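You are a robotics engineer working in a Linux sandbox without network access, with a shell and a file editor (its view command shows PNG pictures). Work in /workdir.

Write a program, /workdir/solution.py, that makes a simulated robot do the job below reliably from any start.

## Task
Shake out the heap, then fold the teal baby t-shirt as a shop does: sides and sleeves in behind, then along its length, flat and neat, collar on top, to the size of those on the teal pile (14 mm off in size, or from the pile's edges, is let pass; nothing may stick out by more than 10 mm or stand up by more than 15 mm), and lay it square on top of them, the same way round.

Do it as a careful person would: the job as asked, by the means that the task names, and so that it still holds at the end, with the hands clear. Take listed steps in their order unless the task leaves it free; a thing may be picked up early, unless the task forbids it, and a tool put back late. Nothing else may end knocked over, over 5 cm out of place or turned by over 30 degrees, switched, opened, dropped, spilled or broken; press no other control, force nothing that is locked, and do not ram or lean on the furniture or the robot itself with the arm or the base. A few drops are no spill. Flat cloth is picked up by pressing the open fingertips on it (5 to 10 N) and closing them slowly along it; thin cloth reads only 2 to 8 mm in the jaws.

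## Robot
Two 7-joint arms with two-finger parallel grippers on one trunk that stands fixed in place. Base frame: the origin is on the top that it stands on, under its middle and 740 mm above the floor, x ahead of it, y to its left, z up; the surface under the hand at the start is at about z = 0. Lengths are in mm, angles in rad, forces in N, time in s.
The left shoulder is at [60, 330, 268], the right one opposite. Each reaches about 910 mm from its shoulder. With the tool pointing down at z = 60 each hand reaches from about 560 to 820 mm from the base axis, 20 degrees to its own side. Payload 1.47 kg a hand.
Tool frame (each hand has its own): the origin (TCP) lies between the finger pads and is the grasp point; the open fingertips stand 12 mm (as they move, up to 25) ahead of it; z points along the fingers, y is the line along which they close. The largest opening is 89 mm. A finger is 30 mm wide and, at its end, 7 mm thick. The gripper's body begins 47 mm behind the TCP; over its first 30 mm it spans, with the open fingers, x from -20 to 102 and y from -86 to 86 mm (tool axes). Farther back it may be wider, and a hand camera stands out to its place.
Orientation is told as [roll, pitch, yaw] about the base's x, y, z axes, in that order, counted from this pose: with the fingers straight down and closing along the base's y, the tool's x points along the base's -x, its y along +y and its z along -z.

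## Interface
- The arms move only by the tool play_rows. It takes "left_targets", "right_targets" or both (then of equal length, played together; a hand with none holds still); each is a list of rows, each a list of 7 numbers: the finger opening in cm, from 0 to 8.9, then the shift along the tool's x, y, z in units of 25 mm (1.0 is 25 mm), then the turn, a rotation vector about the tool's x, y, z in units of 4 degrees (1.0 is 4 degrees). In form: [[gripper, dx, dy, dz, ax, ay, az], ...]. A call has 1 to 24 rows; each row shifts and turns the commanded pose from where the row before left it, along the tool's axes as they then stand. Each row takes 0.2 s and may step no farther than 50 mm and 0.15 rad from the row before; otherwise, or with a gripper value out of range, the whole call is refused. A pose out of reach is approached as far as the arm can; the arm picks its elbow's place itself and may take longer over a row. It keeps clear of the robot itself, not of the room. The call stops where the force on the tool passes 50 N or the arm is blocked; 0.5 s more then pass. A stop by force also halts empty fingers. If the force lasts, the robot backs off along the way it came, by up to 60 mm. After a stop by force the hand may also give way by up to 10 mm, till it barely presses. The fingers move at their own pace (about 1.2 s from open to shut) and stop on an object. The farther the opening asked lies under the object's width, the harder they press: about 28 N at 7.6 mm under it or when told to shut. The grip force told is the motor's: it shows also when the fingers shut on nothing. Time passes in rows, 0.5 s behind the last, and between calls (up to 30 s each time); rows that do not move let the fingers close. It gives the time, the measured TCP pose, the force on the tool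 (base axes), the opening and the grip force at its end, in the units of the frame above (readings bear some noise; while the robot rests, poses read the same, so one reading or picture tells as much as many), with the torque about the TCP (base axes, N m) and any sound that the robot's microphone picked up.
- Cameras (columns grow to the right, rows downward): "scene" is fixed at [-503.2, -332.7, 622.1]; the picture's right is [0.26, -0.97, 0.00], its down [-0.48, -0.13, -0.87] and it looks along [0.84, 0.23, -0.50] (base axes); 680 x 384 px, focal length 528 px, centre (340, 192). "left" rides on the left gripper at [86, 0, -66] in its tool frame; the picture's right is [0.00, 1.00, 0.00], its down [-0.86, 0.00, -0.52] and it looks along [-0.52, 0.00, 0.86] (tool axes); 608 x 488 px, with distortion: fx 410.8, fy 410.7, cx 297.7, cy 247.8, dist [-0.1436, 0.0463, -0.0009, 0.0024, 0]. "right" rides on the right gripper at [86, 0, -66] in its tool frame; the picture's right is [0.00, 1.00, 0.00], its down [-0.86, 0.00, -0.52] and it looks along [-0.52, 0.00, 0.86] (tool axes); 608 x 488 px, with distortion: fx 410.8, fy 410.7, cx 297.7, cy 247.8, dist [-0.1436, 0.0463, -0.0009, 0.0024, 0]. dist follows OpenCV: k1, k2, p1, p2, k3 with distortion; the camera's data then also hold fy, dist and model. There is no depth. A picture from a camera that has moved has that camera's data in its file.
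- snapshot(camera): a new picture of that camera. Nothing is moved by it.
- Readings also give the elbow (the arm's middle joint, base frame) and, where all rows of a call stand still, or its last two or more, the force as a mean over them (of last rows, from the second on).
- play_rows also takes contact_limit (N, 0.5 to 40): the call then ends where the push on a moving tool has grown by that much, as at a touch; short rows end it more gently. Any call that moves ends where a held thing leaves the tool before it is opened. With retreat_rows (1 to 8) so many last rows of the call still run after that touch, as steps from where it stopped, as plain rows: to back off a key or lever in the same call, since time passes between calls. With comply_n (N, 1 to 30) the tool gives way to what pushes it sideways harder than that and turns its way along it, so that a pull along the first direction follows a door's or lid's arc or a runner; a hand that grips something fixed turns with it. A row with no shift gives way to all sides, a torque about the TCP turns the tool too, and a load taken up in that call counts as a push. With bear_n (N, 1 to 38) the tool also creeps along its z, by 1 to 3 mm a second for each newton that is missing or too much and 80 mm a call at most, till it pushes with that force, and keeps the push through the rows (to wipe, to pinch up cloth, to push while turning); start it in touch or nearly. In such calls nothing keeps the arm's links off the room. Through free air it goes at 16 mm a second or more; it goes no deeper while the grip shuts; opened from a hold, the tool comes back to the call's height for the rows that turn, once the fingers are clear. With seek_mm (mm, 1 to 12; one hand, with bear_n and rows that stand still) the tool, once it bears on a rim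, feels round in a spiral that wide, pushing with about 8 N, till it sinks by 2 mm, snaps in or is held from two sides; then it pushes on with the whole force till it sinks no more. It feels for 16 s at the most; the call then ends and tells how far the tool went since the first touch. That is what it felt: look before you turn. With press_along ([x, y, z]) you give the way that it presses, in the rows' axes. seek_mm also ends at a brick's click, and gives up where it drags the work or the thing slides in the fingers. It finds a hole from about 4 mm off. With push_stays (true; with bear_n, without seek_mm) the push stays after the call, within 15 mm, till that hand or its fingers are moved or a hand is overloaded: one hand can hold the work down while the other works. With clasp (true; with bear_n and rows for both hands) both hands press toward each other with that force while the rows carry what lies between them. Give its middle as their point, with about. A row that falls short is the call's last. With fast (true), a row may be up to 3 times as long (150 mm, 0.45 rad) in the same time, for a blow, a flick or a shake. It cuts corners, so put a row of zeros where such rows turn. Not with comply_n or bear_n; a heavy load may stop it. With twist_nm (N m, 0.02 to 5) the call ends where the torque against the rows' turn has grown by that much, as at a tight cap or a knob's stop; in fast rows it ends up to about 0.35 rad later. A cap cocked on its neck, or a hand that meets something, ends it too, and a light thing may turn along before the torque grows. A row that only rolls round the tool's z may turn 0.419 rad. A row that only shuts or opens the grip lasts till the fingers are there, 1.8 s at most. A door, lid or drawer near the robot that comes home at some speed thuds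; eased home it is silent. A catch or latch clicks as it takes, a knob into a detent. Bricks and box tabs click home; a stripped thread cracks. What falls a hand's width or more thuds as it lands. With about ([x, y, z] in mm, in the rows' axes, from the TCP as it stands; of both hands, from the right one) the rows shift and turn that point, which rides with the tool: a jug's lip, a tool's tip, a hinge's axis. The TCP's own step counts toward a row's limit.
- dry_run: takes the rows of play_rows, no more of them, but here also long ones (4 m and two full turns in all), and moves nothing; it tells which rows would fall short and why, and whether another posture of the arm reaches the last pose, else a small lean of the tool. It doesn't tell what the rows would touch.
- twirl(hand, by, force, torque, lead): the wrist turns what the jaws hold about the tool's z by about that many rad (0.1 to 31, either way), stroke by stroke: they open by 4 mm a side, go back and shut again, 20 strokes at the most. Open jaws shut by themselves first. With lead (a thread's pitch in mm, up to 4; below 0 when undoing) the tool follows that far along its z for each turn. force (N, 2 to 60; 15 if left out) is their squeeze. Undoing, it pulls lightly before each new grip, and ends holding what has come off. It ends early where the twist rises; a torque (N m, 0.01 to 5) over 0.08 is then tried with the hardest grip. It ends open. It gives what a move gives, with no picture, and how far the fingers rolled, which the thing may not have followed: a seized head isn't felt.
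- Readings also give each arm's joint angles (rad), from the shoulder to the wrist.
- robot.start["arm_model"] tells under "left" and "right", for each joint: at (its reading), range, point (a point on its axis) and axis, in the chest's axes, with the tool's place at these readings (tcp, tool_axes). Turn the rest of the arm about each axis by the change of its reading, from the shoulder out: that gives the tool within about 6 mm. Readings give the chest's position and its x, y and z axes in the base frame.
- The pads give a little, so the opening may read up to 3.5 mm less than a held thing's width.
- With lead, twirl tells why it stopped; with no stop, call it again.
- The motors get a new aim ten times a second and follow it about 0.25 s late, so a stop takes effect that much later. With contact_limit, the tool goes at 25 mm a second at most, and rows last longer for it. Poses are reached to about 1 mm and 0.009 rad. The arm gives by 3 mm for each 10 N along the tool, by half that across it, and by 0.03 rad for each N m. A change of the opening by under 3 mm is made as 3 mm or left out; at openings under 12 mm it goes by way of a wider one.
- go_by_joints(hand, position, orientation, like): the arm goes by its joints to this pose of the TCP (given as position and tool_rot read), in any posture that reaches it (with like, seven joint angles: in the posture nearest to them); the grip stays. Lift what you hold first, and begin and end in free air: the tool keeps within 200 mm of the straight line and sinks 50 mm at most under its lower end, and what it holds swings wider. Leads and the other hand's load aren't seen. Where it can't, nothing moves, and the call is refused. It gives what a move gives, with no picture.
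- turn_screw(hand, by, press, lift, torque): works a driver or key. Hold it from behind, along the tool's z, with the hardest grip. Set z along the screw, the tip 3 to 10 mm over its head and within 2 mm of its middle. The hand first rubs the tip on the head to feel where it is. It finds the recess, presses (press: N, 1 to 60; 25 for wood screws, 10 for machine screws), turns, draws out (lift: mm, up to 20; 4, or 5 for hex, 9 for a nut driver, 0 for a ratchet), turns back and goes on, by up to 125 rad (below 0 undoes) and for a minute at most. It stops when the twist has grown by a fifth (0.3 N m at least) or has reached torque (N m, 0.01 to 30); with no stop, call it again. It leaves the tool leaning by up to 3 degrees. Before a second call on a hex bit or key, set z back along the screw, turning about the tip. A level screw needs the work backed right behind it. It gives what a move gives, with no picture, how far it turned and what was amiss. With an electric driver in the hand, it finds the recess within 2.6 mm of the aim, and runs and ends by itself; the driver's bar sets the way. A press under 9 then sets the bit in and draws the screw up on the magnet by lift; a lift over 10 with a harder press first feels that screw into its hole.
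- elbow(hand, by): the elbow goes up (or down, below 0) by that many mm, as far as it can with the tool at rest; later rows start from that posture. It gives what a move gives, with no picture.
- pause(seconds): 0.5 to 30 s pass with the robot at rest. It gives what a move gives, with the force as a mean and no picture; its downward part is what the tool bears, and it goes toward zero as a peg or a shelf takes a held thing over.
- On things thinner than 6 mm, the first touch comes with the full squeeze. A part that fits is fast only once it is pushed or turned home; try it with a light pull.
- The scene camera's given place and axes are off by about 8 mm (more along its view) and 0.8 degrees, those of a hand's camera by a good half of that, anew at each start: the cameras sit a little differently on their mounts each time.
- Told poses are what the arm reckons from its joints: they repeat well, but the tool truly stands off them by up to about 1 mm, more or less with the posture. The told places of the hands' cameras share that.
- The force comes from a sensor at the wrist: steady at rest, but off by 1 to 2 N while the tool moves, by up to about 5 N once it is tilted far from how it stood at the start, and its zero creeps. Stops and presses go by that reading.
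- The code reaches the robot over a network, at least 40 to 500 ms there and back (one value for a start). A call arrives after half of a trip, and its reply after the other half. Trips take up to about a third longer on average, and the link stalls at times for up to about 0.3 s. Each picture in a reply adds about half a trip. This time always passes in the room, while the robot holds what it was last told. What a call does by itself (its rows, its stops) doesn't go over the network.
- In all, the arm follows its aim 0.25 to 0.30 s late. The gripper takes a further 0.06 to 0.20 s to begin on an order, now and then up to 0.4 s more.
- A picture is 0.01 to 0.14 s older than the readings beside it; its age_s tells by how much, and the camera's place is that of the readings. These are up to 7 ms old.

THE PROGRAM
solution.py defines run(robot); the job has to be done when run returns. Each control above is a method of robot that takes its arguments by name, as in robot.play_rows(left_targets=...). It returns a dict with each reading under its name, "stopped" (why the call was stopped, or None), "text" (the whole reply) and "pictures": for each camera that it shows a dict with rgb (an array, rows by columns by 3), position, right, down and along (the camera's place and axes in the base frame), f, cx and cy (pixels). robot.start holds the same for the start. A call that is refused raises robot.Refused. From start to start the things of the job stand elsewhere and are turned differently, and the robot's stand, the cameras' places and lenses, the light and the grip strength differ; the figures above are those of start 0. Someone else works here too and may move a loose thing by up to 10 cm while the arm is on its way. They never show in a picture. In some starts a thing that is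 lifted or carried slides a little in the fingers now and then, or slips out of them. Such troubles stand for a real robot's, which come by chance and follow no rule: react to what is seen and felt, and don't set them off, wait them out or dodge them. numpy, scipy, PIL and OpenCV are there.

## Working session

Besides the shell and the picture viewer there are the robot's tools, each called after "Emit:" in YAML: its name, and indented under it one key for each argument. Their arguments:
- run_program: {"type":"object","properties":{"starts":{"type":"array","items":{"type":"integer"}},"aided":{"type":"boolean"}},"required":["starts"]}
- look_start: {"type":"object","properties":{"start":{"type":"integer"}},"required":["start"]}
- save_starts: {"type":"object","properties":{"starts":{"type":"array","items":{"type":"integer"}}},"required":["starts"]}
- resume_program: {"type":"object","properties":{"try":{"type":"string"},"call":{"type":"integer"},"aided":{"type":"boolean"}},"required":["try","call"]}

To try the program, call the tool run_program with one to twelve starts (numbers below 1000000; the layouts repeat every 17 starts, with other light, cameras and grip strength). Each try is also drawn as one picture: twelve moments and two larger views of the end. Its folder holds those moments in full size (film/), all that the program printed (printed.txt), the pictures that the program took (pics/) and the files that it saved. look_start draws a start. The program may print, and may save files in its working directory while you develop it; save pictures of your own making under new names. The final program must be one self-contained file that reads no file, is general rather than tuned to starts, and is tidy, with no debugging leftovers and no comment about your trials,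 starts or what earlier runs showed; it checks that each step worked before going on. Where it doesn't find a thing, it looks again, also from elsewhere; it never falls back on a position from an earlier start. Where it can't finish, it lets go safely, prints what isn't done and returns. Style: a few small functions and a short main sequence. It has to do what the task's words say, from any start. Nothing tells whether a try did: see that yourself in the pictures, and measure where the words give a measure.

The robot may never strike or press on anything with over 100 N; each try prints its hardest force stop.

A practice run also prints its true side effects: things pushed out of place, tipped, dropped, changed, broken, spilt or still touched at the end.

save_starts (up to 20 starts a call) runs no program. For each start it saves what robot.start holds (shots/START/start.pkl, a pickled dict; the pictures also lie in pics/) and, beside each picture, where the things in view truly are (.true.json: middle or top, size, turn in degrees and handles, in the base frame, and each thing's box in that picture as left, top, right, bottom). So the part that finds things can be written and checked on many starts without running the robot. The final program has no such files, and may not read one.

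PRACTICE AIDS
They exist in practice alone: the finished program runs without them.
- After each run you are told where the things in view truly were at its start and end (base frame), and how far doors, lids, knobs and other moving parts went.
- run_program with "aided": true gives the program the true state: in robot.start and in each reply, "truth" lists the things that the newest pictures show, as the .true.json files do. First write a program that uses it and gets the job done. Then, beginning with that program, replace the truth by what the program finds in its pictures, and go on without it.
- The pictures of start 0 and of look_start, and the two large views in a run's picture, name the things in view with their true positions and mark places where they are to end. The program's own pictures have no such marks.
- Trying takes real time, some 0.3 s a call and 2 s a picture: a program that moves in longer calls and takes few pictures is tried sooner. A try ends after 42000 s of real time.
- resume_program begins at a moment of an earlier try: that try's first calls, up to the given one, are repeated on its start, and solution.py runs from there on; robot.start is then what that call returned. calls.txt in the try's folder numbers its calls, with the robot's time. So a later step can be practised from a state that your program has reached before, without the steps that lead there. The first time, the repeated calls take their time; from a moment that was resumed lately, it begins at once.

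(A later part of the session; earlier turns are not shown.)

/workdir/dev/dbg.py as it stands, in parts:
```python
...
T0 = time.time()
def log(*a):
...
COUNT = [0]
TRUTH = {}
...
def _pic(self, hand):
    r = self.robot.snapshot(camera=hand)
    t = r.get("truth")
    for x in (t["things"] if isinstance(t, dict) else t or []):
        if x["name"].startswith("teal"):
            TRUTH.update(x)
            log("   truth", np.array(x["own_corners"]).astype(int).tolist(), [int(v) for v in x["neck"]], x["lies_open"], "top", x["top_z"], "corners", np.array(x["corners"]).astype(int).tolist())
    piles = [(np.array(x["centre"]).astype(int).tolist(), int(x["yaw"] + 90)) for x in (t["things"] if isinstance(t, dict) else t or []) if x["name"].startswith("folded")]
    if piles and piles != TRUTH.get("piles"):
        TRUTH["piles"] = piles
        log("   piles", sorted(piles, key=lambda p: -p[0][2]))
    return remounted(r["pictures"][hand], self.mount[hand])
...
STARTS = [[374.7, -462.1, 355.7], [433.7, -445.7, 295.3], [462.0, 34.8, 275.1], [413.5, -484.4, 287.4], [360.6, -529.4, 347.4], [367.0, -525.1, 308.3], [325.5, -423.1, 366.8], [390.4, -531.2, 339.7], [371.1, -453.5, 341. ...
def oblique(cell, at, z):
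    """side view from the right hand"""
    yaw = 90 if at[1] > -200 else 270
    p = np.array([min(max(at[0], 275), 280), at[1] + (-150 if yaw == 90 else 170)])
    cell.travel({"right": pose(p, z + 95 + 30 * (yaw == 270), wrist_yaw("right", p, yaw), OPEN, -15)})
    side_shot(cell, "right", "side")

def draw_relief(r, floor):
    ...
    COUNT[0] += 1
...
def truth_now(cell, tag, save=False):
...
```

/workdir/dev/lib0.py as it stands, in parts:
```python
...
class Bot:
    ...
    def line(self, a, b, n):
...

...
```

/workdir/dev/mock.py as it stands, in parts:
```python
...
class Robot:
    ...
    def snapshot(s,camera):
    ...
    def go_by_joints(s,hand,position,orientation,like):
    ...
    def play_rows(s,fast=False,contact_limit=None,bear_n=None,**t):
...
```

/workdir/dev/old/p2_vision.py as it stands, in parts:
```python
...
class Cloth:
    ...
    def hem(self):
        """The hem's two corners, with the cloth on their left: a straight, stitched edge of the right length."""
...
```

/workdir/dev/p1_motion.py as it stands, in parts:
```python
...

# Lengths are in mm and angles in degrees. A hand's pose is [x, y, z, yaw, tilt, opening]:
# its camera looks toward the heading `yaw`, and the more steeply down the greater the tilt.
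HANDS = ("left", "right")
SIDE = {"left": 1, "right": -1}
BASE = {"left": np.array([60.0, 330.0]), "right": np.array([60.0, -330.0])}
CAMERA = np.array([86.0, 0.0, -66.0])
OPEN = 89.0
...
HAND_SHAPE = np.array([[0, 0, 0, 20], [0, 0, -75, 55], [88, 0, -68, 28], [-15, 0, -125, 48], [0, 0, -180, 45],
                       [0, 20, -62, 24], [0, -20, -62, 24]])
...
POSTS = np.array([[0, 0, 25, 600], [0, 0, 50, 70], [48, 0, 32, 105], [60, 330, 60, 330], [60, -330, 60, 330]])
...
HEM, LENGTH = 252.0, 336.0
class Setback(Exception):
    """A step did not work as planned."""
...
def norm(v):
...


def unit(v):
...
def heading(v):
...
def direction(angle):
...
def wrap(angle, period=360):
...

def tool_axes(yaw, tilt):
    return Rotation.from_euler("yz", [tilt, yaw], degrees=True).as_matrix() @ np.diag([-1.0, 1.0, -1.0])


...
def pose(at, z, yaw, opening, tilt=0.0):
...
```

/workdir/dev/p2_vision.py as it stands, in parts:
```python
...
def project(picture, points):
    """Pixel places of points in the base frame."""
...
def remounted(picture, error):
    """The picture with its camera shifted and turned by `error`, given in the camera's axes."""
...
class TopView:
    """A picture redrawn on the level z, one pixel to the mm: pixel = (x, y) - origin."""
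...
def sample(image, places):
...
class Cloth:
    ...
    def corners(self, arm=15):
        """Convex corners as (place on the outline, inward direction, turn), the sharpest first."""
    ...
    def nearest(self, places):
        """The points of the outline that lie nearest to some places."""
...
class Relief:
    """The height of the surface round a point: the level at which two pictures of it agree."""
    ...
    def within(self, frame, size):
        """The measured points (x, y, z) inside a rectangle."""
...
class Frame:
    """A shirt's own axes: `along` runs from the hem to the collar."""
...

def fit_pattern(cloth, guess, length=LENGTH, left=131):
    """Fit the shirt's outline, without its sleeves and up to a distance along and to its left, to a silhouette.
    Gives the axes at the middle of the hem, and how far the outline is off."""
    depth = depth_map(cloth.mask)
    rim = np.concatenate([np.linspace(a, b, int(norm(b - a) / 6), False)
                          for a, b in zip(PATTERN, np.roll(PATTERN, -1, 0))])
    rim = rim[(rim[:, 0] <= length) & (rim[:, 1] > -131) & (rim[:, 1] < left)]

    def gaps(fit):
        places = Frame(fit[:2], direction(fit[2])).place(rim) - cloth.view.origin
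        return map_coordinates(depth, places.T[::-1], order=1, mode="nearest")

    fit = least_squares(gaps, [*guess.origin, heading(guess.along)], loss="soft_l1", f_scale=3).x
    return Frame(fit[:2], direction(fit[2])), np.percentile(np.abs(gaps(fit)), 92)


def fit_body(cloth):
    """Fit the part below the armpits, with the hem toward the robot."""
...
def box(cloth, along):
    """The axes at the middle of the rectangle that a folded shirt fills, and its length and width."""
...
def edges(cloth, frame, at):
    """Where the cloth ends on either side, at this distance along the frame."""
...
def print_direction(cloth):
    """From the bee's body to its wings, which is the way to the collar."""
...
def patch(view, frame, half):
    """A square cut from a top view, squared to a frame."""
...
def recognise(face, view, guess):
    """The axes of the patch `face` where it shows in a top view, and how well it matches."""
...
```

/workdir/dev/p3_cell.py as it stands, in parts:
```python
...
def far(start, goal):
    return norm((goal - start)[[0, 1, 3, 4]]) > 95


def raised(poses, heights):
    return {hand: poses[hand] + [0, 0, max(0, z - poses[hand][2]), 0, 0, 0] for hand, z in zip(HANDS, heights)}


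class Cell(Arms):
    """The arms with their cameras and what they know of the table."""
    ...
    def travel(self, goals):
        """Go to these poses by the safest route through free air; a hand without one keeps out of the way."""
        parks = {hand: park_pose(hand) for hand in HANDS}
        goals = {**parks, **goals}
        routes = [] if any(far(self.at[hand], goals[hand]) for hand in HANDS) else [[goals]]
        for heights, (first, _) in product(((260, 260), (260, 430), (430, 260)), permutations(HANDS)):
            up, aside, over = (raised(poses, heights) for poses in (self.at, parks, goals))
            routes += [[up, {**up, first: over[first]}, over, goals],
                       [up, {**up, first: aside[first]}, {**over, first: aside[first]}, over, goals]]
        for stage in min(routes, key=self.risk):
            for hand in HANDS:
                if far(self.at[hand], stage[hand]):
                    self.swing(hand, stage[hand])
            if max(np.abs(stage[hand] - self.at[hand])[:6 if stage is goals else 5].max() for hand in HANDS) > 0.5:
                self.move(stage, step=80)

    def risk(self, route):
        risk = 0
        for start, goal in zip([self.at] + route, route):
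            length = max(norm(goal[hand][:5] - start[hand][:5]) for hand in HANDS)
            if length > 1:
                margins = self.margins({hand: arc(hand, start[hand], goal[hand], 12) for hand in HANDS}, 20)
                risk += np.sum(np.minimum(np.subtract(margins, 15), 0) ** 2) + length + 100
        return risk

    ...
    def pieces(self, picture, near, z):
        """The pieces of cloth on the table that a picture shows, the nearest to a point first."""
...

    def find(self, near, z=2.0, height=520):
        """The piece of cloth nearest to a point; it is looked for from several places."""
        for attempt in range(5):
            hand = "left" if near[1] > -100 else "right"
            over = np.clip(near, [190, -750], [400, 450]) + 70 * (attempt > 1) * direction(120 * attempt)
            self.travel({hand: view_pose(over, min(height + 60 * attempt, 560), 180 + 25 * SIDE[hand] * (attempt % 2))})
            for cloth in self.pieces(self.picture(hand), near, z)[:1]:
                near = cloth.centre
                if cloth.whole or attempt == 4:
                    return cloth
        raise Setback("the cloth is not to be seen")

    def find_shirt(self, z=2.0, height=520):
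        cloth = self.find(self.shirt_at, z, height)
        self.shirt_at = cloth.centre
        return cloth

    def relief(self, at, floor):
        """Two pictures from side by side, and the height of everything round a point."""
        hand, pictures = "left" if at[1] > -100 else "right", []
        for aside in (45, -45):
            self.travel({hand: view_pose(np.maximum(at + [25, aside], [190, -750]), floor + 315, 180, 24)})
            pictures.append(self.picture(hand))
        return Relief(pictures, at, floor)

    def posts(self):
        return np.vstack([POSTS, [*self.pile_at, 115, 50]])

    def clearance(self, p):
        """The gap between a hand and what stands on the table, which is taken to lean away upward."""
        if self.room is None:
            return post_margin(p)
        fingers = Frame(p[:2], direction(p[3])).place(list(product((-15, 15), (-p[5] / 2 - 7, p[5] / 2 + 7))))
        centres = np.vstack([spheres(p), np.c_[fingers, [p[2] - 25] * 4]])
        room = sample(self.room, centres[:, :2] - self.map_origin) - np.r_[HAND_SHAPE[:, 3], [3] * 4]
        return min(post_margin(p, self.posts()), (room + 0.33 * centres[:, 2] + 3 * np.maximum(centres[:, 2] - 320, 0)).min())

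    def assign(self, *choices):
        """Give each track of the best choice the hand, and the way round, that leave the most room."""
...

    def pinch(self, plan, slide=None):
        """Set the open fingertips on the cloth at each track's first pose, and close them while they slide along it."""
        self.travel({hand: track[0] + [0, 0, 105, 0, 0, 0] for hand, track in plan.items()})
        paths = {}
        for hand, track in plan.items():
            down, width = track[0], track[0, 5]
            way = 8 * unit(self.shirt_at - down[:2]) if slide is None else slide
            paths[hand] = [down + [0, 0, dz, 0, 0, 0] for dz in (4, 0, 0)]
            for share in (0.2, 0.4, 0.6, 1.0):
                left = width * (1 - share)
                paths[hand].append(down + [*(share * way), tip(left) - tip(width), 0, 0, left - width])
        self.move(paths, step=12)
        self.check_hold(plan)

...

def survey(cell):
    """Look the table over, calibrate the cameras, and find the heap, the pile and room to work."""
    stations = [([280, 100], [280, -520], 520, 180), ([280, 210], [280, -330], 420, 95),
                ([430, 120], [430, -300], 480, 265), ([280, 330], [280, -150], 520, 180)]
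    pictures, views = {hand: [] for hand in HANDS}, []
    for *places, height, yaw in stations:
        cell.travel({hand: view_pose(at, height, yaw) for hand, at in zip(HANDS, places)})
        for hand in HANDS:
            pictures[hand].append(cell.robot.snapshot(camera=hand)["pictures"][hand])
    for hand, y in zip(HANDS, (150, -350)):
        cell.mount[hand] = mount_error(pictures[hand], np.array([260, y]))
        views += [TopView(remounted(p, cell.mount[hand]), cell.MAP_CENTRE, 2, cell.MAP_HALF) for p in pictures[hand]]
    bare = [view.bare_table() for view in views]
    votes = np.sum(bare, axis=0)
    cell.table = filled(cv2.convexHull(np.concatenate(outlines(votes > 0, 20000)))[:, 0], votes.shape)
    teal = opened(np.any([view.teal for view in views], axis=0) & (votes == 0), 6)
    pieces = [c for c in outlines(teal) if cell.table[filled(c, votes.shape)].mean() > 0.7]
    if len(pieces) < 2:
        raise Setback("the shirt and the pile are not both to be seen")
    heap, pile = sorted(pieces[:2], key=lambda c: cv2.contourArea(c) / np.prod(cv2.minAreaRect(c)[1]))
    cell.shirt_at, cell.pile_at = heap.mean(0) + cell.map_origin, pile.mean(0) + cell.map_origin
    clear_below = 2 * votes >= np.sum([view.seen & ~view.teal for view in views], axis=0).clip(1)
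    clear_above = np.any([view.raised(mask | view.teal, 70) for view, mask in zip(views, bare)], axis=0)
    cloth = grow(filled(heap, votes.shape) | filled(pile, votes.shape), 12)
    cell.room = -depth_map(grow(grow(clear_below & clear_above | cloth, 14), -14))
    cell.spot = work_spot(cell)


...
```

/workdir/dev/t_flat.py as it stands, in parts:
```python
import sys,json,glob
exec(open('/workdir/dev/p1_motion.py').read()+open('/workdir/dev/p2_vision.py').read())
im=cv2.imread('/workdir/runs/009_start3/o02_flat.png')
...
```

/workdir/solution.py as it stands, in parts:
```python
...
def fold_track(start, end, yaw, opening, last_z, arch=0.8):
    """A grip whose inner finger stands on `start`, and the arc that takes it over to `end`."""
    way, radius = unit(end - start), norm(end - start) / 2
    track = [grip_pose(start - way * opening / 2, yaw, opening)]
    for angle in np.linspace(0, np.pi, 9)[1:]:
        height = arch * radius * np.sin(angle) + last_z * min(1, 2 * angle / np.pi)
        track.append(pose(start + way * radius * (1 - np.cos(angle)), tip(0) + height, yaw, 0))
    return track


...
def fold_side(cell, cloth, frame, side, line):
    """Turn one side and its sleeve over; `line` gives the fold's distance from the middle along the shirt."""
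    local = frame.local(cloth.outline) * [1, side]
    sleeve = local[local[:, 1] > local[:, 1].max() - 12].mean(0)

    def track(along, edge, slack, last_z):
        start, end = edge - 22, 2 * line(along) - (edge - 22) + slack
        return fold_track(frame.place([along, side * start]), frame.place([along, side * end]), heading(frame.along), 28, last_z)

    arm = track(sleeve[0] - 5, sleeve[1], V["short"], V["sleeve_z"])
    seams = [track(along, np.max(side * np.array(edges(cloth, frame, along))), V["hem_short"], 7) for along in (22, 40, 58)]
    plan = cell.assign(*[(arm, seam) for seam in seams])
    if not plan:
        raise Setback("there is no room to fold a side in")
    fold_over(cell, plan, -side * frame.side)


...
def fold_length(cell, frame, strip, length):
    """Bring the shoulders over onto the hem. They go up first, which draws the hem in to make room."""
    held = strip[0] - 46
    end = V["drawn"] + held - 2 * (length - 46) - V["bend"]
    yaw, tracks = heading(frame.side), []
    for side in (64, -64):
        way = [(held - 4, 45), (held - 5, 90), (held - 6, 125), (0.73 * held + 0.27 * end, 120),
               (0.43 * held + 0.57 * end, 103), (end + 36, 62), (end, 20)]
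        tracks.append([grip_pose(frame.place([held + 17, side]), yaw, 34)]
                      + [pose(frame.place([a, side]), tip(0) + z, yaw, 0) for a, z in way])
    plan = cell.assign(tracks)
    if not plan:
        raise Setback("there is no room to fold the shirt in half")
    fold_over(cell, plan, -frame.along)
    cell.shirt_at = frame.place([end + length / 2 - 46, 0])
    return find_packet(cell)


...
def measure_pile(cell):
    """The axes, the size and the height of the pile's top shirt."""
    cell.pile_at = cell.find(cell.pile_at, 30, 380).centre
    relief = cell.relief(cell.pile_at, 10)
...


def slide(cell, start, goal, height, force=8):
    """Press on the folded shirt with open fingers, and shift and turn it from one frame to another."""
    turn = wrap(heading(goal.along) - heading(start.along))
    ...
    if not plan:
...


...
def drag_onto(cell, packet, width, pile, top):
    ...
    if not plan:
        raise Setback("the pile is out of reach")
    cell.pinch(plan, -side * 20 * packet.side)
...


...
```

```bash
cd /workdir; mkdir -p dev/old/v8; cp dev/p*.py dev/dbg.py dev/m8.py dev/old/v8/
python3 - <<'EOF'
import re
s=open('/workdir/dev/p1_motion.py').read()
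head=s[:s.index('def tool_axes(yaw, tilt):')]
head=head.replace('''# Lengths are in mm and angles in degrees. A hand's pose is [x, y, z, yaw, tilt, opening]:
# its camera looks toward the heading `yaw`, and the more steeply down the greater the tilt.''','''# Lengths are in mm and angles in degrees. A hand's pose is [x, y, z, yaw, lean x, lean y, opening]: the point
# between its fingertips, the heading that its camera looks toward, and the way that its wrist leans.''')
body='''def pose(at, z, yaw, opening=0.0, lean=(0, 0)):
    return np.array([at[0], at[1], z, yaw, *lean, opening], float)


def moved(p, by=(0, 0), dz=0.0, opening=None):
    return np.r_[p[:3] + [*by, dz], p[3:6], p[6] if opening is None else opening]


def turning(*angles):
    return cv2.Rodrigues(np.radians(angles))[0]


def attitude(p):
    return turning(-p[5], p[4], 0) @ turning(0, 0, p[3])


def tool_axes(p):
    return attitude(p) * [-1, 1, -1]


def on_tool(p, points=(0, 0, 0)):
    """Where points of the tool frame are at a pose. The fingertips stand farther ahead as they close."""
    tips = np.sqrt(52.3 ** 2 - (p[6] / 2 - 10) ** 2) - 26.9
    return p[:3] + np.subtract(points, [0, 0, tips]) @ tool_axes(p).T


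def spheres(p):
    return on_tool(p, HAND_SHAPE[:, :3] * [1, 1 + p[6] / 40, 1])


def easy_yaw(hand, at):
    """The yaw at which the wrist is in the middle of its range."""
    return 180 + heading(np.asarray(at)[:2] - BASE[hand])


def wrist_yaw(hand, at, yaw):
    return easy_yaw(hand, at) + wrap(yaw - easy_yaw(hand, at))


def view_pose(at, height, yaw, tilt=20.0):
    """The pose that puts the hand's camera at this height over a point."""
    p = pose(at, height, yaw, OPEN, tilt * direction(yaw))
    p[:3] += p[:3] - on_tool(p, CAMERA)
    return p


def park_pose(hand):
    return pose(BASE[hand] + [200, 130 * SIDE[hand]], 328, 180, OPEN)


def arc(hand, start, goal, count):
    """Poses on the way from one to another that bends round the arm's base."""
    ends = np.array([start[:2], goal[:2]]) - BASE[hand]
    way = np.linspace(start, goal, count + 1)
    way[:, :2] = BASE[hand] + (np.linspace(*norm(ends), count + 1) * direction(np.linspace(*heading(ends.T), count + 1))).T
    return way[1:]


def reach_margin(hand, p):
    """By how many mm, or degrees of the wrist, a pose lies inside the arm's range."""
    wrist = on_tool(p, [0, 0, -247]) - [*BASE[hand], 268]
    out, up = norm(wrist[:2]) - 76, wrist[2]
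    span = np.hypot(out, up)
    upper_arm = np.arctan2(up, out) + np.arccos(np.clip((298 ** 2 + span ** 2 - 351 ** 2) / (596 * span), -1, 1))
    elbow = BASE[hand] + 298 * np.cos(upper_arm) * unit(wrist[:2])
    mast = min(norm(np.linspace(BASE[hand], p[:2], 25)).min() - 75, norm(elbow) - 85)
    other = (norm(spheres(p)[:, :2] - BASE[hand] * [1, -1]) - HAND_SHAPE[:, 3]).min() - 125
    return min(span - 135, 640 - span, mast, other, 2 * (171 - abs(p[3] - easy_yaw(hand, p))))


def within_reach(hand, p):
    """The pose, leaned with its fingertips level if it lies too near the arm's base."""
    if reach_margin(hand, p) > 8:
        return p
    leaned = [p + [0, 0, 0.17 * abs(tilt), 0, *(tilt * direction(p[3])), 0] for tilt in (0, 4, -4, 8, -8)]
    return max(leaned, key=lambda q: min(reach_margin(hand, q), 8))


def post_margin(p, posts=POSTS):
    centres = spheres(p)[:, None]
    beside = norm(centres[..., :2] - posts[:, :2]) - posts[:, 2]
    above = np.maximum(centres[..., 2] - posts[:, 3], 0)
    return (np.hypot(np.maximum(beside, 0), above) - HAND_SHAPE[:, 3:]).min()


def pair_margin(left, right):
    """The gap between the two hands, or between the two arms seen from above."""
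    hands = norm(spheres(left)[:, None] - spheres(right)) - HAND_SHAPE[:, 3] - HAND_SHAPE[:, 3:]
    arms = [np.linspace(BASE[hand], p[:2], 25) for hand, p in zip(HANDS, (left, right))]
    return min(hands.min(), norm(arms[0][:, None] - arms[1]).min() - 90)


# ---------------------------------------------------------------- motion

class Arms:
    """Moves both hands through waypoints and keeps track of their commanded poses."""

    def __init__(self, robot):
        self.robot, self.reading, self.at = robot, robot.start, {}
        for hand in HANDS:
            where, opening = self.reading[hand + "_position"], self.opening(hand)
            self.at[hand] = pose(where, 0, easy_yaw(hand, where), opening * (opening > 15))
            self.sync(hand)

    def opening(self, hand):
        return self.reading[hand + "_gripper_width"]

    def sync(self, hand):
        """Take the measured pose as the commanded one."""
        at, turn = self.at[hand], Rotation.from_euler("xyz", self.reading[hand + "_tool_rot"]).as_matrix()
        at[4:6] = unit(turn[:2, 2]) * np.degrees(np.arcsin(norm(turn[:2, 2])))
        at[3] += heading(attitude(at).T @ turn[:, 0])
        at[:3] += self.reading[hand + "_position"] - on_tool(at)

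    def rows(self, hand, poses):
        rows = []
        for p in poses:
            axes = tool_axes(self.at[hand])
            shift = (on_tool(p) - on_tool(self.at[hand])) @ axes / 25
            turn = Rotation.from_matrix(axes.T @ tool_axes(p)).as_rotvec(degrees=True) / 4
            rows.append([float(v) for v in (np.clip(p[6] / 10, 0, 8.9), *shift, *turn)])
            self.at[hand] = p.copy()
        return rows

    def move(self, paths, step=45.0, **options):
        """Play the hands' waypoints together, in rows of at most `step` mm."""
        paths = {h: [self.at[h], *np.atleast_2d(np.array(p, float))] for h, p in paths.items()}
        count = max(len(p) for p in paths.values())
        paths = {h: np.array(p + [p[-1]] * (count - len(p))) for h, p in paths.items()}
        turn = 20.0 if step > 49 else 7.0
        times = []
        for i in range(count - 1):
            shift = max(norm(on_tool(p[i + 1]) - on_tool(p[i])) for p in paths.values())
            angle = max(norm(p[i + 1, 3:6] - p[i, 3:6]) for p in paths.values())
            n = max(1, int(np.ceil(max(shift / step, angle / turn))))
            times += list(i + np.arange(1, n + 1) / n)
        if step > 49:
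            options["fast"] = True
        for first in range(0, len(times), 24):
            rows = {h + "_targets": self.rows(h, np.array([np.interp(times[first:first + 24], range(count), c)
                                                           for c in p.T]).T) for h, p in paths.items()}
            self.reading = self.robot.play_rows(**rows, **options)
            if not self.arrived(paths, "contact_limit" in options):
                break

    def arrived(self, hands, may_touch):
        stopped = self.reading["stopped"]
        for hand in hands:
            miss = norm(self.reading[hand + "_position"] - on_tool(self.at[hand]))
            if stopped or miss > 4 + 0.4 * norm(self.reading[hand + "_ft_force"]):
                self.sync(hand)
                if not stopped and miss > 15:
                    stopped = f"the {hand} hand fell short by {miss:.0f} mm"
        if stopped and not (may_touch and "as was asked" in stopped):
            raise Setback(stopped)
        return not stopped

    def swing(self, hand, goal):
        """Go by the joints, so that the elbow ends above the line from the arm's base to its hand."""
        goal, easy = moved(goal, opening=self.at[hand][6]), easy_yaw(hand, goal)
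        like = np.radians([SIDE[hand] * (180 - easy), 0, 0, 115, 0, 80, SIDE[hand] * (goal[3] - easy)])
        try:
            self.reading = self.robot.go_by_joints(hand=hand, position=on_tool(goal).tolist(), like=like.tolist(),
                                                   orientation=Rotation.from_matrix(attitude(goal)).as_euler("xyz").tolist())
        except self.robot.Refused:
            return self.move({hand: arc(hand, self.at[hand], goal, 12)})
        self.at[hand] = goal
        self.arrived([hand], False)
'''
open('/workdir/dev/p1_motion.py','w').write(head+body)

s=open('/workdir/dev/p3_cell.py').read()
def sub(a,b):
    global s
    assert s.count(a)==1,(s.count(a),a)
    s=s.replace(a,b)
def between(a,b,new):
    global s
    i=s.index(a); j=s.index(b,i); s=s[:i]+new+s[j:]
sub("[[0, 1, 3, 4]]","[[0, 1, 3, 4, 5]]")
sub("poses[hand] + [0, 0, max(0, z - poses[hand][2]), 0, 0, 0]","moved(poses[hand], dz=max(0, z - poses[hand][2]))")
sub("((260, 260), (260, 430), (430, 260))","((245, 245), (245, 415), (415, 245))")
sub("[:6 if stage is goals else 5]","[:7 if stage is goals else 6]")
sub("norm(goal[hand][:5] - start[hand][:5])","norm(goal[hand][:6] - start[hand][:6])")
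between("    def find(self","    def find_shirt",'''    def look(self, at, height, tilt=20.0):
        """A picture from above a point."""
        hand = "left" if at[1] > -100 else "right"
        poses = [view_pose(np.clip(at, [190, -750], [400, 450]), height, 180 + turn * SIDE[hand], tilt) for turn in (0, -30, -60, -90)]
        self.travel({hand: max(poses, key=lambda p: min(reach_margin(hand, p), self.clearance(p), 15))})
        return self.picture(hand)

    def find(self, near, z=2.0, height=520):
        """The piece of cloth nearest to a point; it is looked for from several places."""
        for attempt in range(5):
            picture = self.look(near + 70 * (attempt > 1) * direction(120 * attempt), min(height + 60 * attempt, 560))
            for cloth in self.pieces(picture, near, z)[:1]:
                near = cloth.centre
                if cloth.whole or attempt == 4:
                    return cloth
        raise Setback("the cloth is not to be seen")

''')
between('        hand, pictures = "left" if at[1] > -100','    def posts','''        return Relief([self.look(at + [25, aside], floor + 315, 24) for aside in (45, -45)], at, floor)

''')
between("        fingers = Frame(p[:2]","        room = sample(self.room, centres",'''        fingers = Frame(p[:2], direction(p[3])).place(list(product((-15, 15), (-p[6] / 2 - 7, p[6] / 2 + 7))))
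        centres = np.vstack([spheres(p), np.c_[fingers, [p[2]] * 4]])
''')
between("    def pinch(","def survey",'''    def pinch(self, plan, least=1.1):
        """Set the open fingertips on the cloth at each track's first pose, and close them on the way to its second.
        A hand whose jaws read less than `least` tries again, lower."""
        self.travel({hand: moved(track[0], dz=105) for hand, track in plan.items()})
        closing = ((0, 6), (0, 6), (0, 0), (0, 0), (0.2, 0), (0.4, 0), (0.6, 0), (1, 0))
        unsure = plan
        for lower in (0, 1.2, 2.4):
            self.move({hand: [moved(track[0] + share * (track[1] - track[0]), dz=dz - lower) for share, dz in closing]
                       for hand, track in unsure.items()}, step=12)
            unsure = {hand: track for hand, track in plan.items() if self.opening(hand) < least}
            if not unsure:
                break
        self.check_hold(plan)

    def check_hold(self, hands):
        if any(self.opening(hand) < 1.1 for hand in hands):
            raise Setback("there is no cloth in the jaws")

    def carry(self, plan, first=2, last=None, step=45.0):
        self.move({hand: track[first:last] for hand, track in plan.items()}, step)
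        self.check_hold(plan)

    def press(self, hand, p, force):
        """Bring the fingertips down from a pose above the cloth until they press on it."""
        self.travel({hand: moved(p, dz=50)})
        self.move({hand: p}, step=12)
        self.move({hand: moved(p, dz=-44)}, step=4, contact_limit=force)

    def release(self, hands, way):
        """Open, and in rising brush the held edge out along `way`, as far as there is room."""
        paths = {}
        for hand in hands:
            at = moved(self.at[hand], opening=24)
            brush = way * np.clip(1 + self.clearance(moved(at, way, 10)) / norm(way), 0, 1)
            paths[hand] = [moved(at, share * brush, dz) for share, dz in ((0, 0), (0, 0), (0.6, 2), (1, 25), (1, 110))]
        self.move(paths)

    def let_go(self):
        """Open the jaws, and rise clear of the table."""
        at = {hand: moved(p, opening=max(p[6], 30)) for hand, p in self.at.items()}
        self.move({hand: [p, p, p, moved(p, dz=max(0, 130 - p[2]))] for hand, p in at.items()})


''')
open('/workdir/dev/p3_cell.py','w').write(s)
EOF
cat > dev/p4_unfold.py <<'EOF'


# ---------------------------------------------------------------- shaking out

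def grip(at, yaw, opening, slide):
    """The open and the shut pose of a pinch that slides a little as it closes."""
    return [pose(at, 0.5, yaw, opening), pose(at + slide, 0.5, yaw)]


def nip(at, way, opening, lean=0.0, z=0.5):
    """The open and the shut pose of a grip on an edge: one finger stands on `at`, the other comes along `way` to meet it.
    With a lean, the one stays on the table while the other stands on a thick stack."""
    return [pose(at - way * width / 2, z + (width / 2 + 4) * np.sin(np.radians(lean)), heading(way) + 90, width, -lean * way)
            for width in (opening, 0)]


def shake(cell, hands):
    flicks = [(55, 30), (-55, 30)] * 2 + [(0, 70), (0, -50)] * 2 + [(0, 0)] * 3
    cell.move({hand: [moved(cell.at[hand], (dx, 0), dz) for dx, dz in flicks] for hand in hands}, step=145)


def lift_and_lay(cell, plan, shaken=True):
    """Each track holds the grip, three poses on the way up, and the way down onto the table."""
    cell.pinch(plan)
    cell.carry(plan, last=5)
    if shaken:
        shake(cell, plan)
    cell.carry(plan, first=5)
    track = next(iter(plan.values()))
    cell.release(plan, 22 * unit(track[-1, :2] - track[-2, :2]))
    cell.shirt_at = cell.spot


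def one_tip_plan(cell, cloth, skip, near=None):
    """Hang the shirt from a tip and draw it out to the left: another tip then lies at its right end."""
    def promise(corner):
        at = cloth.outline[corner[0]]
        stitched = np.take(cloth.stitched, corner[0] + np.arange(-20, 21), mode="wrap").mean()
        return 100 * stitched + corner[2] / 2 + norm(at - cloth.centre) if near is None else -norm(at - near)

    tips = sorted(cloth.corners(), key=promise, reverse=True)
    start, end = cell.spot - [0, 165], cell.spot + [0, 185]
    for i, inward, _ in tips[skip % 3:] + tips:
        at, yaw = cloth.outline[i] + 16 * inward, heading(inward)
        lift = grip(at, yaw, 36, 8 * unit(cloth.centre - at)) + [pose(at, 75, yaw), pose((at + cell.spot) / 2, 275, yaw)]
        choices = [[lift + [pose(over, z, turned) for over, z in ((cell.spot, 415), (start, 375), (start, 340), (end, 10))]]
                   for turned in yaw + wrap(270 - yaw) + np.array([0, 180, -180])]
        plan = cell.assign(choices[0]) or cell.assign(*choices[1:])
        if plan:
            return plan
    raise Setback("no tip of the shirt is within reach")


def two_hand_plan(cell, places, slides, drop, span, start, end):
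    """Tracks that lay out what hangs `drop` mm below two grips, along x between two distances from the work spot."""
    choices, middle = [], places.mean(0)
    turn = wrap(90 - heading(places[1] - places[0]), 180)
    for inset, skew in product((0, 10, 20), (0, 15, 35, -35)):
        first, last = (cell.spot + [x - np.sign(x) * inset / 2, 0] for x in (start, end))
        top = cell.spot + 0.9 * (last - cell.spot)
        way = [(top, drop + 60), (cell.spot, drop + 100), (first, drop + 60), (first, drop + 22), (last, 6.5)]
        choices.append([])
        for place, slide in zip(places, slides):
            aside = span / 2 * direction(heading(place - middle) + turn)
            yaw = heading(middle - place) - skew * np.sign(aside[1])
            choices[-1].append(grip(place, yaw, 30, slide) + [pose(place + 0.7 * (top - middle), 0.67 * drop, yaw)]
                               + [pose(at + aside, z, yaw + turn) for at, z in way])
    return cell.assign(*choices)


def two_tips_plan(cell, cloth, held):
    """Take the tip that hung lowest from the last grips, and the tip that lies farthest from it."""
    hull = cv2.convexHull(cloth.outline.astype(np.float32))[:, 0]
    reach = norm(hull[:, None] - held)
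    lowest = hull[np.argmax(reach.sum(1) * (reach.min(1) > 110))]
    tips = lowest, hull[norm(hull - lowest).argmax()]
    places = np.array([at + 13 * unit(cloth.points[norm(cloth.points - at) < 40].mean(0) - at) for at in tips])
    slides, span = [8 * unit(cloth.centre - at) for at in places], norm(places[1] - places[0])
    return two_hand_plan(cell, places, slides, 213.5, span, V["start"], 240 + V["start"]) if span > 200 else None


def lay_by_hem(cell, cloth, frame):
    """Lift the shirt by its hem and draw it toward the robot again."""
    places = cloth.nearest(frame.place([[-20, 146], [-20, -146]])) + 13 * np.outer([-1, 1], frame.side) + 3 * frame.along
    plan = two_hand_plan(cell, places, [15 * frame.along] * 2, 293.5, HEM - 26, 170, -150)
    if not plan:
        raise Setback("there is no room to take the hem")
    lift_and_lay(cell, plan, shaken=False)


def far_end(cloth, frame, side, width):
    """How far the cloth reaches along a frame, in a band beside its middle line."""
    local = frame.local(cloth.outline)
    return np.median(np.sort(local[np.abs(local[:, 1] - side) < width / 2, 0])[-int(0.45 * width):])


def turn_collar(cell, cloth, frame):
    """Turn back the shoulders, which have flopped onto the shirt; the fingers skim over the layers under them."""
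    starts = {side: frame.place([2 * far_end(cloth, frame, side, 40) - 298, side]) for side in (V["shoulder"], -V["shoulder"])}
    plan = cell.assign(*[[fold_track(start, frame.place([end, side]), 40, 7, arch=1.0, z=V["skim"]) for side, start in starts.items()]
                         for end in V["end"] - np.arange(0, 41, 8)])
    if not plan:
        raise Setback("there is no room to turn the collar back")
    fold_over(cell, plan, frame.along)


def spread_face_down(cell):
    """Shake the shirt out until it lies flat with its print underneath and its hem toward the robot."""
    done, held = ["none"], None
    for attempt in range(V["lays"]):
        cloth = cell.find_shirt()
        body, body_misfit = fit_body(cloth)
        frame, misfit = fit_pattern(cloth, body)
        length = far_end(cloth, body, 0, 100) if body_misfit < 12 else 0
        log("sleeves", np.abs(np.percentile(body.local(cloth.outline)[:, 1], [0, 100])).round(), round(body_misfit), round(misfit), round(length), "hem", body.origin.round(), round(heading(body.along)))
        try:
            if body_misfit < 12 and not cloth.face_up:
                if misfit < 12 and length > 330:
                    return cloth, frame
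                if 215 < length < 275 and done[-1] != "collar":
                    done.append("collar")
                    log("WAY collar")
                    turn_collar(cell, cloth, body)
                    continue
                if done[-1] != "hem":
                    done.append("hem")
                    log("WAY hem")
                    lay_by_hem(cell, cloth, body)
                    continue
            way, plan = "tips", None
            if body_misfit < 12:
                way, plan = "tip", one_tip_plan(cell, cloth, 0, body.place([250, -230 if cloth.face_up else 230]))
            elif done[-1] in ("tip", "tips") and done[-2:] != ["tips"] * 2:
                plan = two_tips_plan(cell, cloth, held)
            if not plan:
                way, plan = "tip", one_tip_plan(cell, cloth, done.count("tip"))
            done.append(way)
            log("WAY", way)
            held = np.array([track[-1, :2] for track in plan.values()])
            lift_and_lay(cell, plan)
        except Setback as e:
            log("  SETBACK", e)
            cell.let_go()
    raise Setback("the shirt would not spread out flat")
EOF
cat > dev/p5_fold.py <<'EOF'


# ---------------------------------------------------------------- folding

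def fold_track(start, end, opening, last_z, arch=0.8, z=0.5):
    """A grip whose inner finger stands on `start`, and the arc that takes it over to `end`."""
    way, radius = unit(end - start), norm(end - start) / 2
    track = nip(start, way, opening, z=z)
    for angle in np.linspace(0, np.pi, 9)[1:]:
        height = arch * radius * np.sin(angle) + last_z * min(1, 2 * angle / np.pi)
        track.append(pose(start + way * radius * (1 - np.cos(angle)), height, track[0][3]))
    return track


def fold_over(cell, plan, way, least=1.1):
    cell.pinch(plan, least)
    cell.carry(plan)
    cell.release(plan, 26 * way)


def slide(cell, start, goal, height, force=8):
    """Press on the folded shirt with open fingers, and shift and turn it from one frame to another."""
    turn = wrap(heading(goal.along) - heading(start.along))
    plan = cell.assign(*[[np.linspace(pose(start.origin, height, yaw, OPEN), pose(goal.origin, height, yaw + turn, OPEN), 7)]
                         for yaw in heading(start.along) + np.array([90, 135, 45, 0] if abs(turn) > 1 else [0, 90])])
    if not plan:
        raise Setback("there is no room to slide the shirt")
    for hand, track in plan.items():
        cell.press(hand, track[0], force)
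        cell.move({hand: cell.at[hand] + track[1:] - track[0]}, step=25)
        cell.move({hand: moved(cell.at[hand], dz=90)})


def fold_side(cell, cloth, frame, side, line):
    """Turn one side and its sleeve over; `line` gives the fold's distance from the middle along the shirt."""
    local = frame.local(cloth.outline) * [1, side]
    sleeve = local[local[:, 1] > local[:, 1].max() - 12].mean(0)

    def track(along, edge, slack, last_z):
        start, end = edge - 22, 2 * line(along) - (edge - 22) + slack
        return fold_track(frame.place([along, side * start]), frame.place([along, side * end]), 28, last_z)

    arm = track(sleeve[0] - 5, sleeve[1], 8, 10)
    seams = [track(along, np.max(side * np.array(edges(cloth, frame, along))), 0, 7) for along in (22, 40, 58)]
    plan = cell.assign(*[(arm, seam) for seam in seams])
    if not plan:
        raise Setback("there is no room to fold a side in")
    fold_over(cell, plan, -side * frame.side)


def find_strip(cell, along):
    """The axes at the hem of the shirt with its sides folded in, and its length and width."""
    cloth = cell.find_shirt(z=6)
    middle, size = box(cloth, along)
    frame = Frame(middle.place([-size[0] / 2, 0]), middle.along)
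    log("strip", size.round(), frame.origin.round(), [np.round(edges(cloth, frame, at)).astype(int).tolist() for at in range(10, 310, 40)])
    return frame, size


def fold_sides(cell, cloth, frame, width, side):
    """Fold in the given side, and then the other."""
    fold_side(cell, cloth, frame, side, lambda along: width / 2)
    cloth = cell.find_shirt(z=4)
    frame, _ = fit_pattern(cloth, frame, folded=side)
    stations = np.arange(20, 290, 30)
    first = np.poly1d(np.polyfit(stations, [np.max(side * np.array(edges(cloth, frame, at))) for at in stations], 1))
    log("edges", [np.round(edges(cloth, frame, at)).astype(int).tolist() for at in range(10, 310, 40)])
    fold_side(cell, cloth, frame, -side, lambda along: np.clip(width - first(along), width / 2 - 8, width / 2 + 8))
    return find_strip(cell, frame.along)


def find_packet(cell):
    cloth = cell.find_shirt(z=12, height=330)
    return cloth, *box(cloth, print_direction(cloth))


def half_fold_plan(cell, frame, length):
    """Bring the shoulders over onto the hem. They go up first, which draws the hem in to make room."""
    held, end = length - 46, V["land"]
    way = [(held - 4, 45), (held - 5, 90), (held - 6, 125), (0.73 * held + 0.27 * end, 120),
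           (0.43 * held + 0.57 * end, 103), (end + 36, 62), (end, 20)]
    grips = {side: nip(frame.place([held, side]), -frame.along, 34, V["lean"]) for side in (64, -64)}
    return cell.assign([track + [pose(frame.place([along, side]), z, track[0][3]) for along, z in way] for side, track in grips.items()])


def fold_in_half(cell, frame, size):
    plan = half_fold_plan(cell, frame, size[0])
    if not plan:
        grasp = Frame(frame.place([90, 0]), frame.along)
        slide(cell, grasp, Frame(grasp.origin - (frame.origin[0] - 72) * frame.along, frame.along), 36)
        frame, size = find_strip(cell, frame.along)
        plan = half_fold_plan(cell, frame, size[0])
    if not plan:
        raise Setback("there is no room to fold the shirt in half")
    fold_over(cell, plan, -frame.along, 3.0)
    cell.shirt_at = frame.place([size[0] / 2 - 30, 0])
    return find_packet(cell)
EOF
cat > dev/p6_stack.py <<'EOF'


# ---------------------------------------------------------------- stacking

def measure_pile(cell):
    """The axes, the size and the height of the pile's top shirt."""
    cell.pile_at = cell.find(cell.pile_at, 30, 380).centre
    relief = cell.relief(cell.pile_at, 10)
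    top = np.percentile(relief.within(Frame(cell.pile_at, [1, 0]), [120, 120])[:, 2], 90)
    cloth = cell.find(cell.pile_at, top - 20, 330)
    return *box(cloth, print_direction(cloth)), top


def leading_side(cell, pile):
    """The side of the pile that faces away from the work spot."""
    return np.sign(pile.side @ (pile.origin - cell.spot))


def lay_on_pile(cell, packet, width, pile, top):
    """Hang the packet from one side, carry it to the pile's near edge, and lay it down across the pile."""
    side, held = leading_side(cell, pile), width / 2 - 34
    hand = min(HANDS, key=lambda hand: norm(pile.origin - BASE[hand]))
    way, edge = side * pile.side, -width / 2 - 6
    track = nip(packet.place([0, side * held]), -side * packet.side, 44, V["nip_lean"])
    track += [moved(track[1], -12 * side * packet.side, 70), moved(track[1], -25 * side * packet.side, top + 180)]
    yaw = track[0][3] + wrap(heading(pile.along) - heading(packet.along))
    ramp = [(edge, 180, 0.3), (edge, V["hang"], 0.4), (edge + 41, V["hang"] - 10, 0.6), (0, 92, 0.8), (held - 10, 50, 1), (held + V["over"], 14, 1)]
    ramp = [pose(pile.origin + along * way, top + z, yaw, 0, share * V["end_lean"] * way) for along, z, share in ramp]
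    plan = cell.assign([np.vstack([track, arc(hand, track[-1], ramp[0], 8), ramp[1:]])])
    if not plan:
        raise Setback("the pile is out of reach")
    cell.pinch(plan, 5.5)
    truth_now(cell, "drag0")
    cell.carry(plan, last=-5, step=25)
    truth_now(cell, "drag1")
    cell.carry(plan, first=-5, step=22)
    truth_now(cell, "drag2")
    cell.move({hand: [moved(cell.at[hand], out * way, dz, 26) for out, dz in ((0, 0), (6, 0), (26, 2), (46, 8), (60, 100))] for hand in plan})


def stack(cell, packet, pile, top):
    stage = Frame(cell.spot - [10, 40], [1, 0])
    slide(cell, packet, stage, 42)
    cell.shirt_at = stage.origin
    cloth, packet, size = find_packet(cell)
    log("staged", packet.origin.round(), round(heading(packet.along)), size.round())
    face = patch(TopView(cloth.view.picture, packet.origin, 22), packet, 65)
    lay_on_pile(cell, packet, size[1], pile, top)
    cloth = cell.find(pile.origin, top + 10, 330)
    now, score = recognise(face, TopView(cloth.view.picture, pile.origin, top + 22), pile)
    log("ON PILE", pile.local(now.origin).round(), round(wrap(heading(now.along) - heading(pile.along))), round(score, 2))
    judge(cell, top)
    for k in range(4):
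        relief = cell.relief(pile.origin, top)
        points = relief.within(pile, size - 16)
        peak = points[points[:, 2] >= np.percentile(points[:, 2], 99)]
        at = peak[norm(peak[:, :2] - np.median(peak[:, :2], axis=0)).argmin()]
        log("RELIEF", np.percentile(points[:, 2] - top, [10, 50, 90, 99.5]).round(), pile.local(at[:2]).round())
        draw_relief(relief, top)
        if k == 3 or at[2] - top < 30:
            break
        plan = cell.assign([[pose(at, top + 45, heading(pile.along), 20)]])
        for hand, track in (plan or {}).items():
            cell.press(hand, track[0], 10)
            cell.move({hand: moved(cell.at[hand], dz=90)})
    judge(cell, top)
EOF
cat > dev/m9.py <<'EOF'
V = dict(lays=6, skim=6, start=-172, land=86)
def run(robot):
    k = int(np.argmin(norm(np.array(STARTS) - robot.start["right_position"])))
    n = k - (k > 2)
    V.update(shoulder=(68, 76)[n % 2], end=(313, 321)[n // 2 % 2], lean=(9, 0)[n % 3 == 2], nip_lean=14, hang=(128, 140)[n // 6 % 2], end_lean=(20, 38)[(n + n // 2) % 2], over=10)
    log(k, V)
    cell = Cell(robot)
    try:
        survey(cell)
        log("survey", cell.shirt_at, cell.pile_at, cell.spot)
        pickle.dump(dict(mount=cell.mount, table=cell.table, room=cell.room.astype(np.float16), spot=cell.spot, pile_at=cell.pile_at), open("cell.pkl", "wb"))
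        pile, pile_size, top = measure_pile(cell)
        log("pile", pile.origin.round(), round(heading(pile.along)), pile_size.round(), top)
        cloth, frame = spread_face_down(cell)
        log("FLAT")
        frame, size = fold_sides(cell, cloth, frame, pile_size[1] - 3, leading_side(cell, pile))
        cloth, packet, size = fold_in_half(cell, frame, size)
        log("packet", size.round())
        stack(cell, packet, pile, top)
        oblique(cell, pile.origin, top)
    except Setback as e:
        print("SETBACK", e)
    print("t", cell.reading["time_s"], "real", round(time.time() - T0))
EOF
python3 - <<'EOF'
import sys
s=open('/workdir/dev/p2_vision.py').read()
def sub(a,b):
    global s
    assert s.count(a)==1,(s.count(a),a)
    s=s.replace(a,b)
sub('''def fit_pattern(cloth, guess, length=LENGTH, left=131):
    """Fit the shirt's outline, without its sleeves and up to a distance along and to its left, to a silhouette.''','''def fit_pattern(cloth, guess, length=LENGTH, folded=0):
    """Fit the shirt's outline up to some length, without its sleeves and a folded side, to a silhouette.''')
sub("(rim[:, 1] > -131) & (rim[:, 1] < left)]","(np.abs(rim[:, 1]) < 131) & (folded * rim[:, 1] < 55)]")
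open('/workdir/dev/p2_vision.py','w').write(s)
s=open('/workdir/dev/dbg.py').read()
sub('cell.travel({"right": pose(p, z + 95 + 30 * (yaw == 270), wrist_yaw("right", p, yaw), OPEN, -15)})','cell.travel({"right": pose(p, z + 83 + 30 * (yaw == 270), wrist_yaw("right", p, yaw), OPEN, -15 * direction(yaw))})')
sub('TRUTH["piles"] = piles','TRUTH["piles"] = piles')
s+='''
def judge(cell, top):
    """true extents of the shirt in the frame of the pile's top shirt, from the pixel box of an aligned picture"""
    c, a = max(TRUTH.get("piles", [([200, -550, 30], 0)]), key=lambda p: p[0][2])
    cands = [view_pose(np.array(c[:2], float), 520, wrist_yaw("right", c, a + t), 31) for t in (180, 270)]
    cell.travel({"right": max(cands, key=lambda p: min(reach_margin("right", p), 20))})
    r = cell.robot.snapshot(camera="right")
    pic = remounted(r["pictures"]["right"], cell.mount["right"])
    things = r.get("truth") or []
    things = things["things"] if isinstance(things, dict) else things
    shirt = [x for x in things if x["name"].startswith("teal") and "box" in x]
    piles = sorted([x for x in things if x["name"].startswith("folded")], key=lambda x: -x["centre"][2])
    if not shirt or not piles:
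        return log("JUDGE nothing")
    f = Frame(piles[0]["centre"][:2], direction(piles[0]["yaw"] + 90))
    b, out, ts = shirt[0]["box"], [], np.arange(-200, 201.0)
    for axis in (f.along, f.side):
        u, v = project(pic, np.c_[f.origin + ts[:, None] * axis, np.full(len(ts), 50.0)])
        w, lim = (u, (b[0], b[2])) if np.ptp(u) > np.ptp(v) else (v, (b[1], b[3]))
        o = np.argsort(w)
        out.append(sorted(np.interp(lim, w[o], ts[o]).round()))
    log("JUDGE along", np.array(out[0]) - [-89, 89], "side", np.array(out[1]) - [-81.5, 81.5], "size", np.diff(out).ravel(), "top", shirt[0]["top_z"] - 40, "pile", piles[0]["centre"], piles[0]["yaw"] + 90, "seen", len(piles))
    im = TopView(pic, f.origin, 55, (200, 200))
    rgb = im.rgb[..., ::-1].copy()
    cv2.polylines(rgb, [np.round(f.place([[89, 81.5], [89, -81.5], [-89, -81.5], [-89, 81.5]]) - im.origin).astype(np.int32)], True, (255, 0, 255), 1)
    m = np.c_[-f.side * 0.5, -f.along * 0.5, f.place([130, 130]) - im.origin]
    COUNT[0] += 1
    cv2.imwrite("o%02d_judge.png" % COUNT[0], cv2.warpAffine(rgb, m, (520, 520), flags=cv2.WARP_INVERSE_MAP | cv2.INTER_LINEAR))
'''
open('/workdir/dev/dbg.py','w').write(s)
EOF
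sed -i 's/G.get(.V.,{})\[.sleeve.\]=160; //' dev/mock.py
dev/build.sh m9.py; ls runs/031_start4/pics | wc -l;  python3 dev/mock.py 4 031_start4:0~28,27,26,27,26,27,26,27; grep -v "  mv\|truth" tmp/mock/log.txt | cut -c1-200
```

```text
80
SETBACK there is no room to fold a side in
t 128.20000000000005 real 17
4 {'lays': 6, 'skim': 6, 'start': -172, 'land': 86, 'shoulder': 76, 'end': 321, 'lean': 9, 'nip_lean': 14, 'hang': 128, 'end_lean': 20, 'over': 10}
survey [ 125.16782007 -103.9532872 ] [ 214.20725389 -594.95336788] [254.   0.]
find 1 [ 215. -592.] 24623 whole up hem None misfit 56.7
find 2 [ 215. -592.] 26479 whole up hem None misfit 48.7
pile [ 216. -592.] -21 [177. 163.] 38.5
find 3 [ 125. -104.] 21142 whole up hem None misfit 56.6
sleeves [89. 94.] 57 127 0 hem [ 131. -170.] 93
  assign least 25 {'left': [201.0, -149.0, 0.0, 123.0]}
WAY tip
find 4 [267. -18.] 36793 whole up hem None misfit 33.6
sleeves [150. 240.] 34 112 0 hem [204. -30.] -2
  assign least 20 {'right': [315.0, -170.0, 0.0, 280.0], 'left': [249.0, 197.0, 0.0, 100.0]}
WAY tips
find 5 [205.  -2.] 69113 whole  hem None misfit 6.3
sleeves [207. 192.] 6 73 240 hem [75. -2.] 1
WAY collar
  assign least 17 {'left': [240.0, 76.0, 6.0, 271.0], 'right': [242.0, -76.0, 6.0, 91.0]}
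find 6 [254.  -2.] 95239 whole  hem None misfit 4.7
sleeves [206. 205.] 5 6 339 hem [82. -3.] 1
FLAT
  assign least 17 {'right': [336.0, -192.0, 0.0, 181.0], 'left': [146.0, -127.0, 0.0, 181.0]}
find 7 [252. -29.] 77460 whole  hem None misfit 19.1
edges [[-90, 125], [-93, 127], [-93, 128], [-93, 127], [-93, 124], [-143, 124], [-171, 123], [-127, 124]]
  assign least -27 None
```

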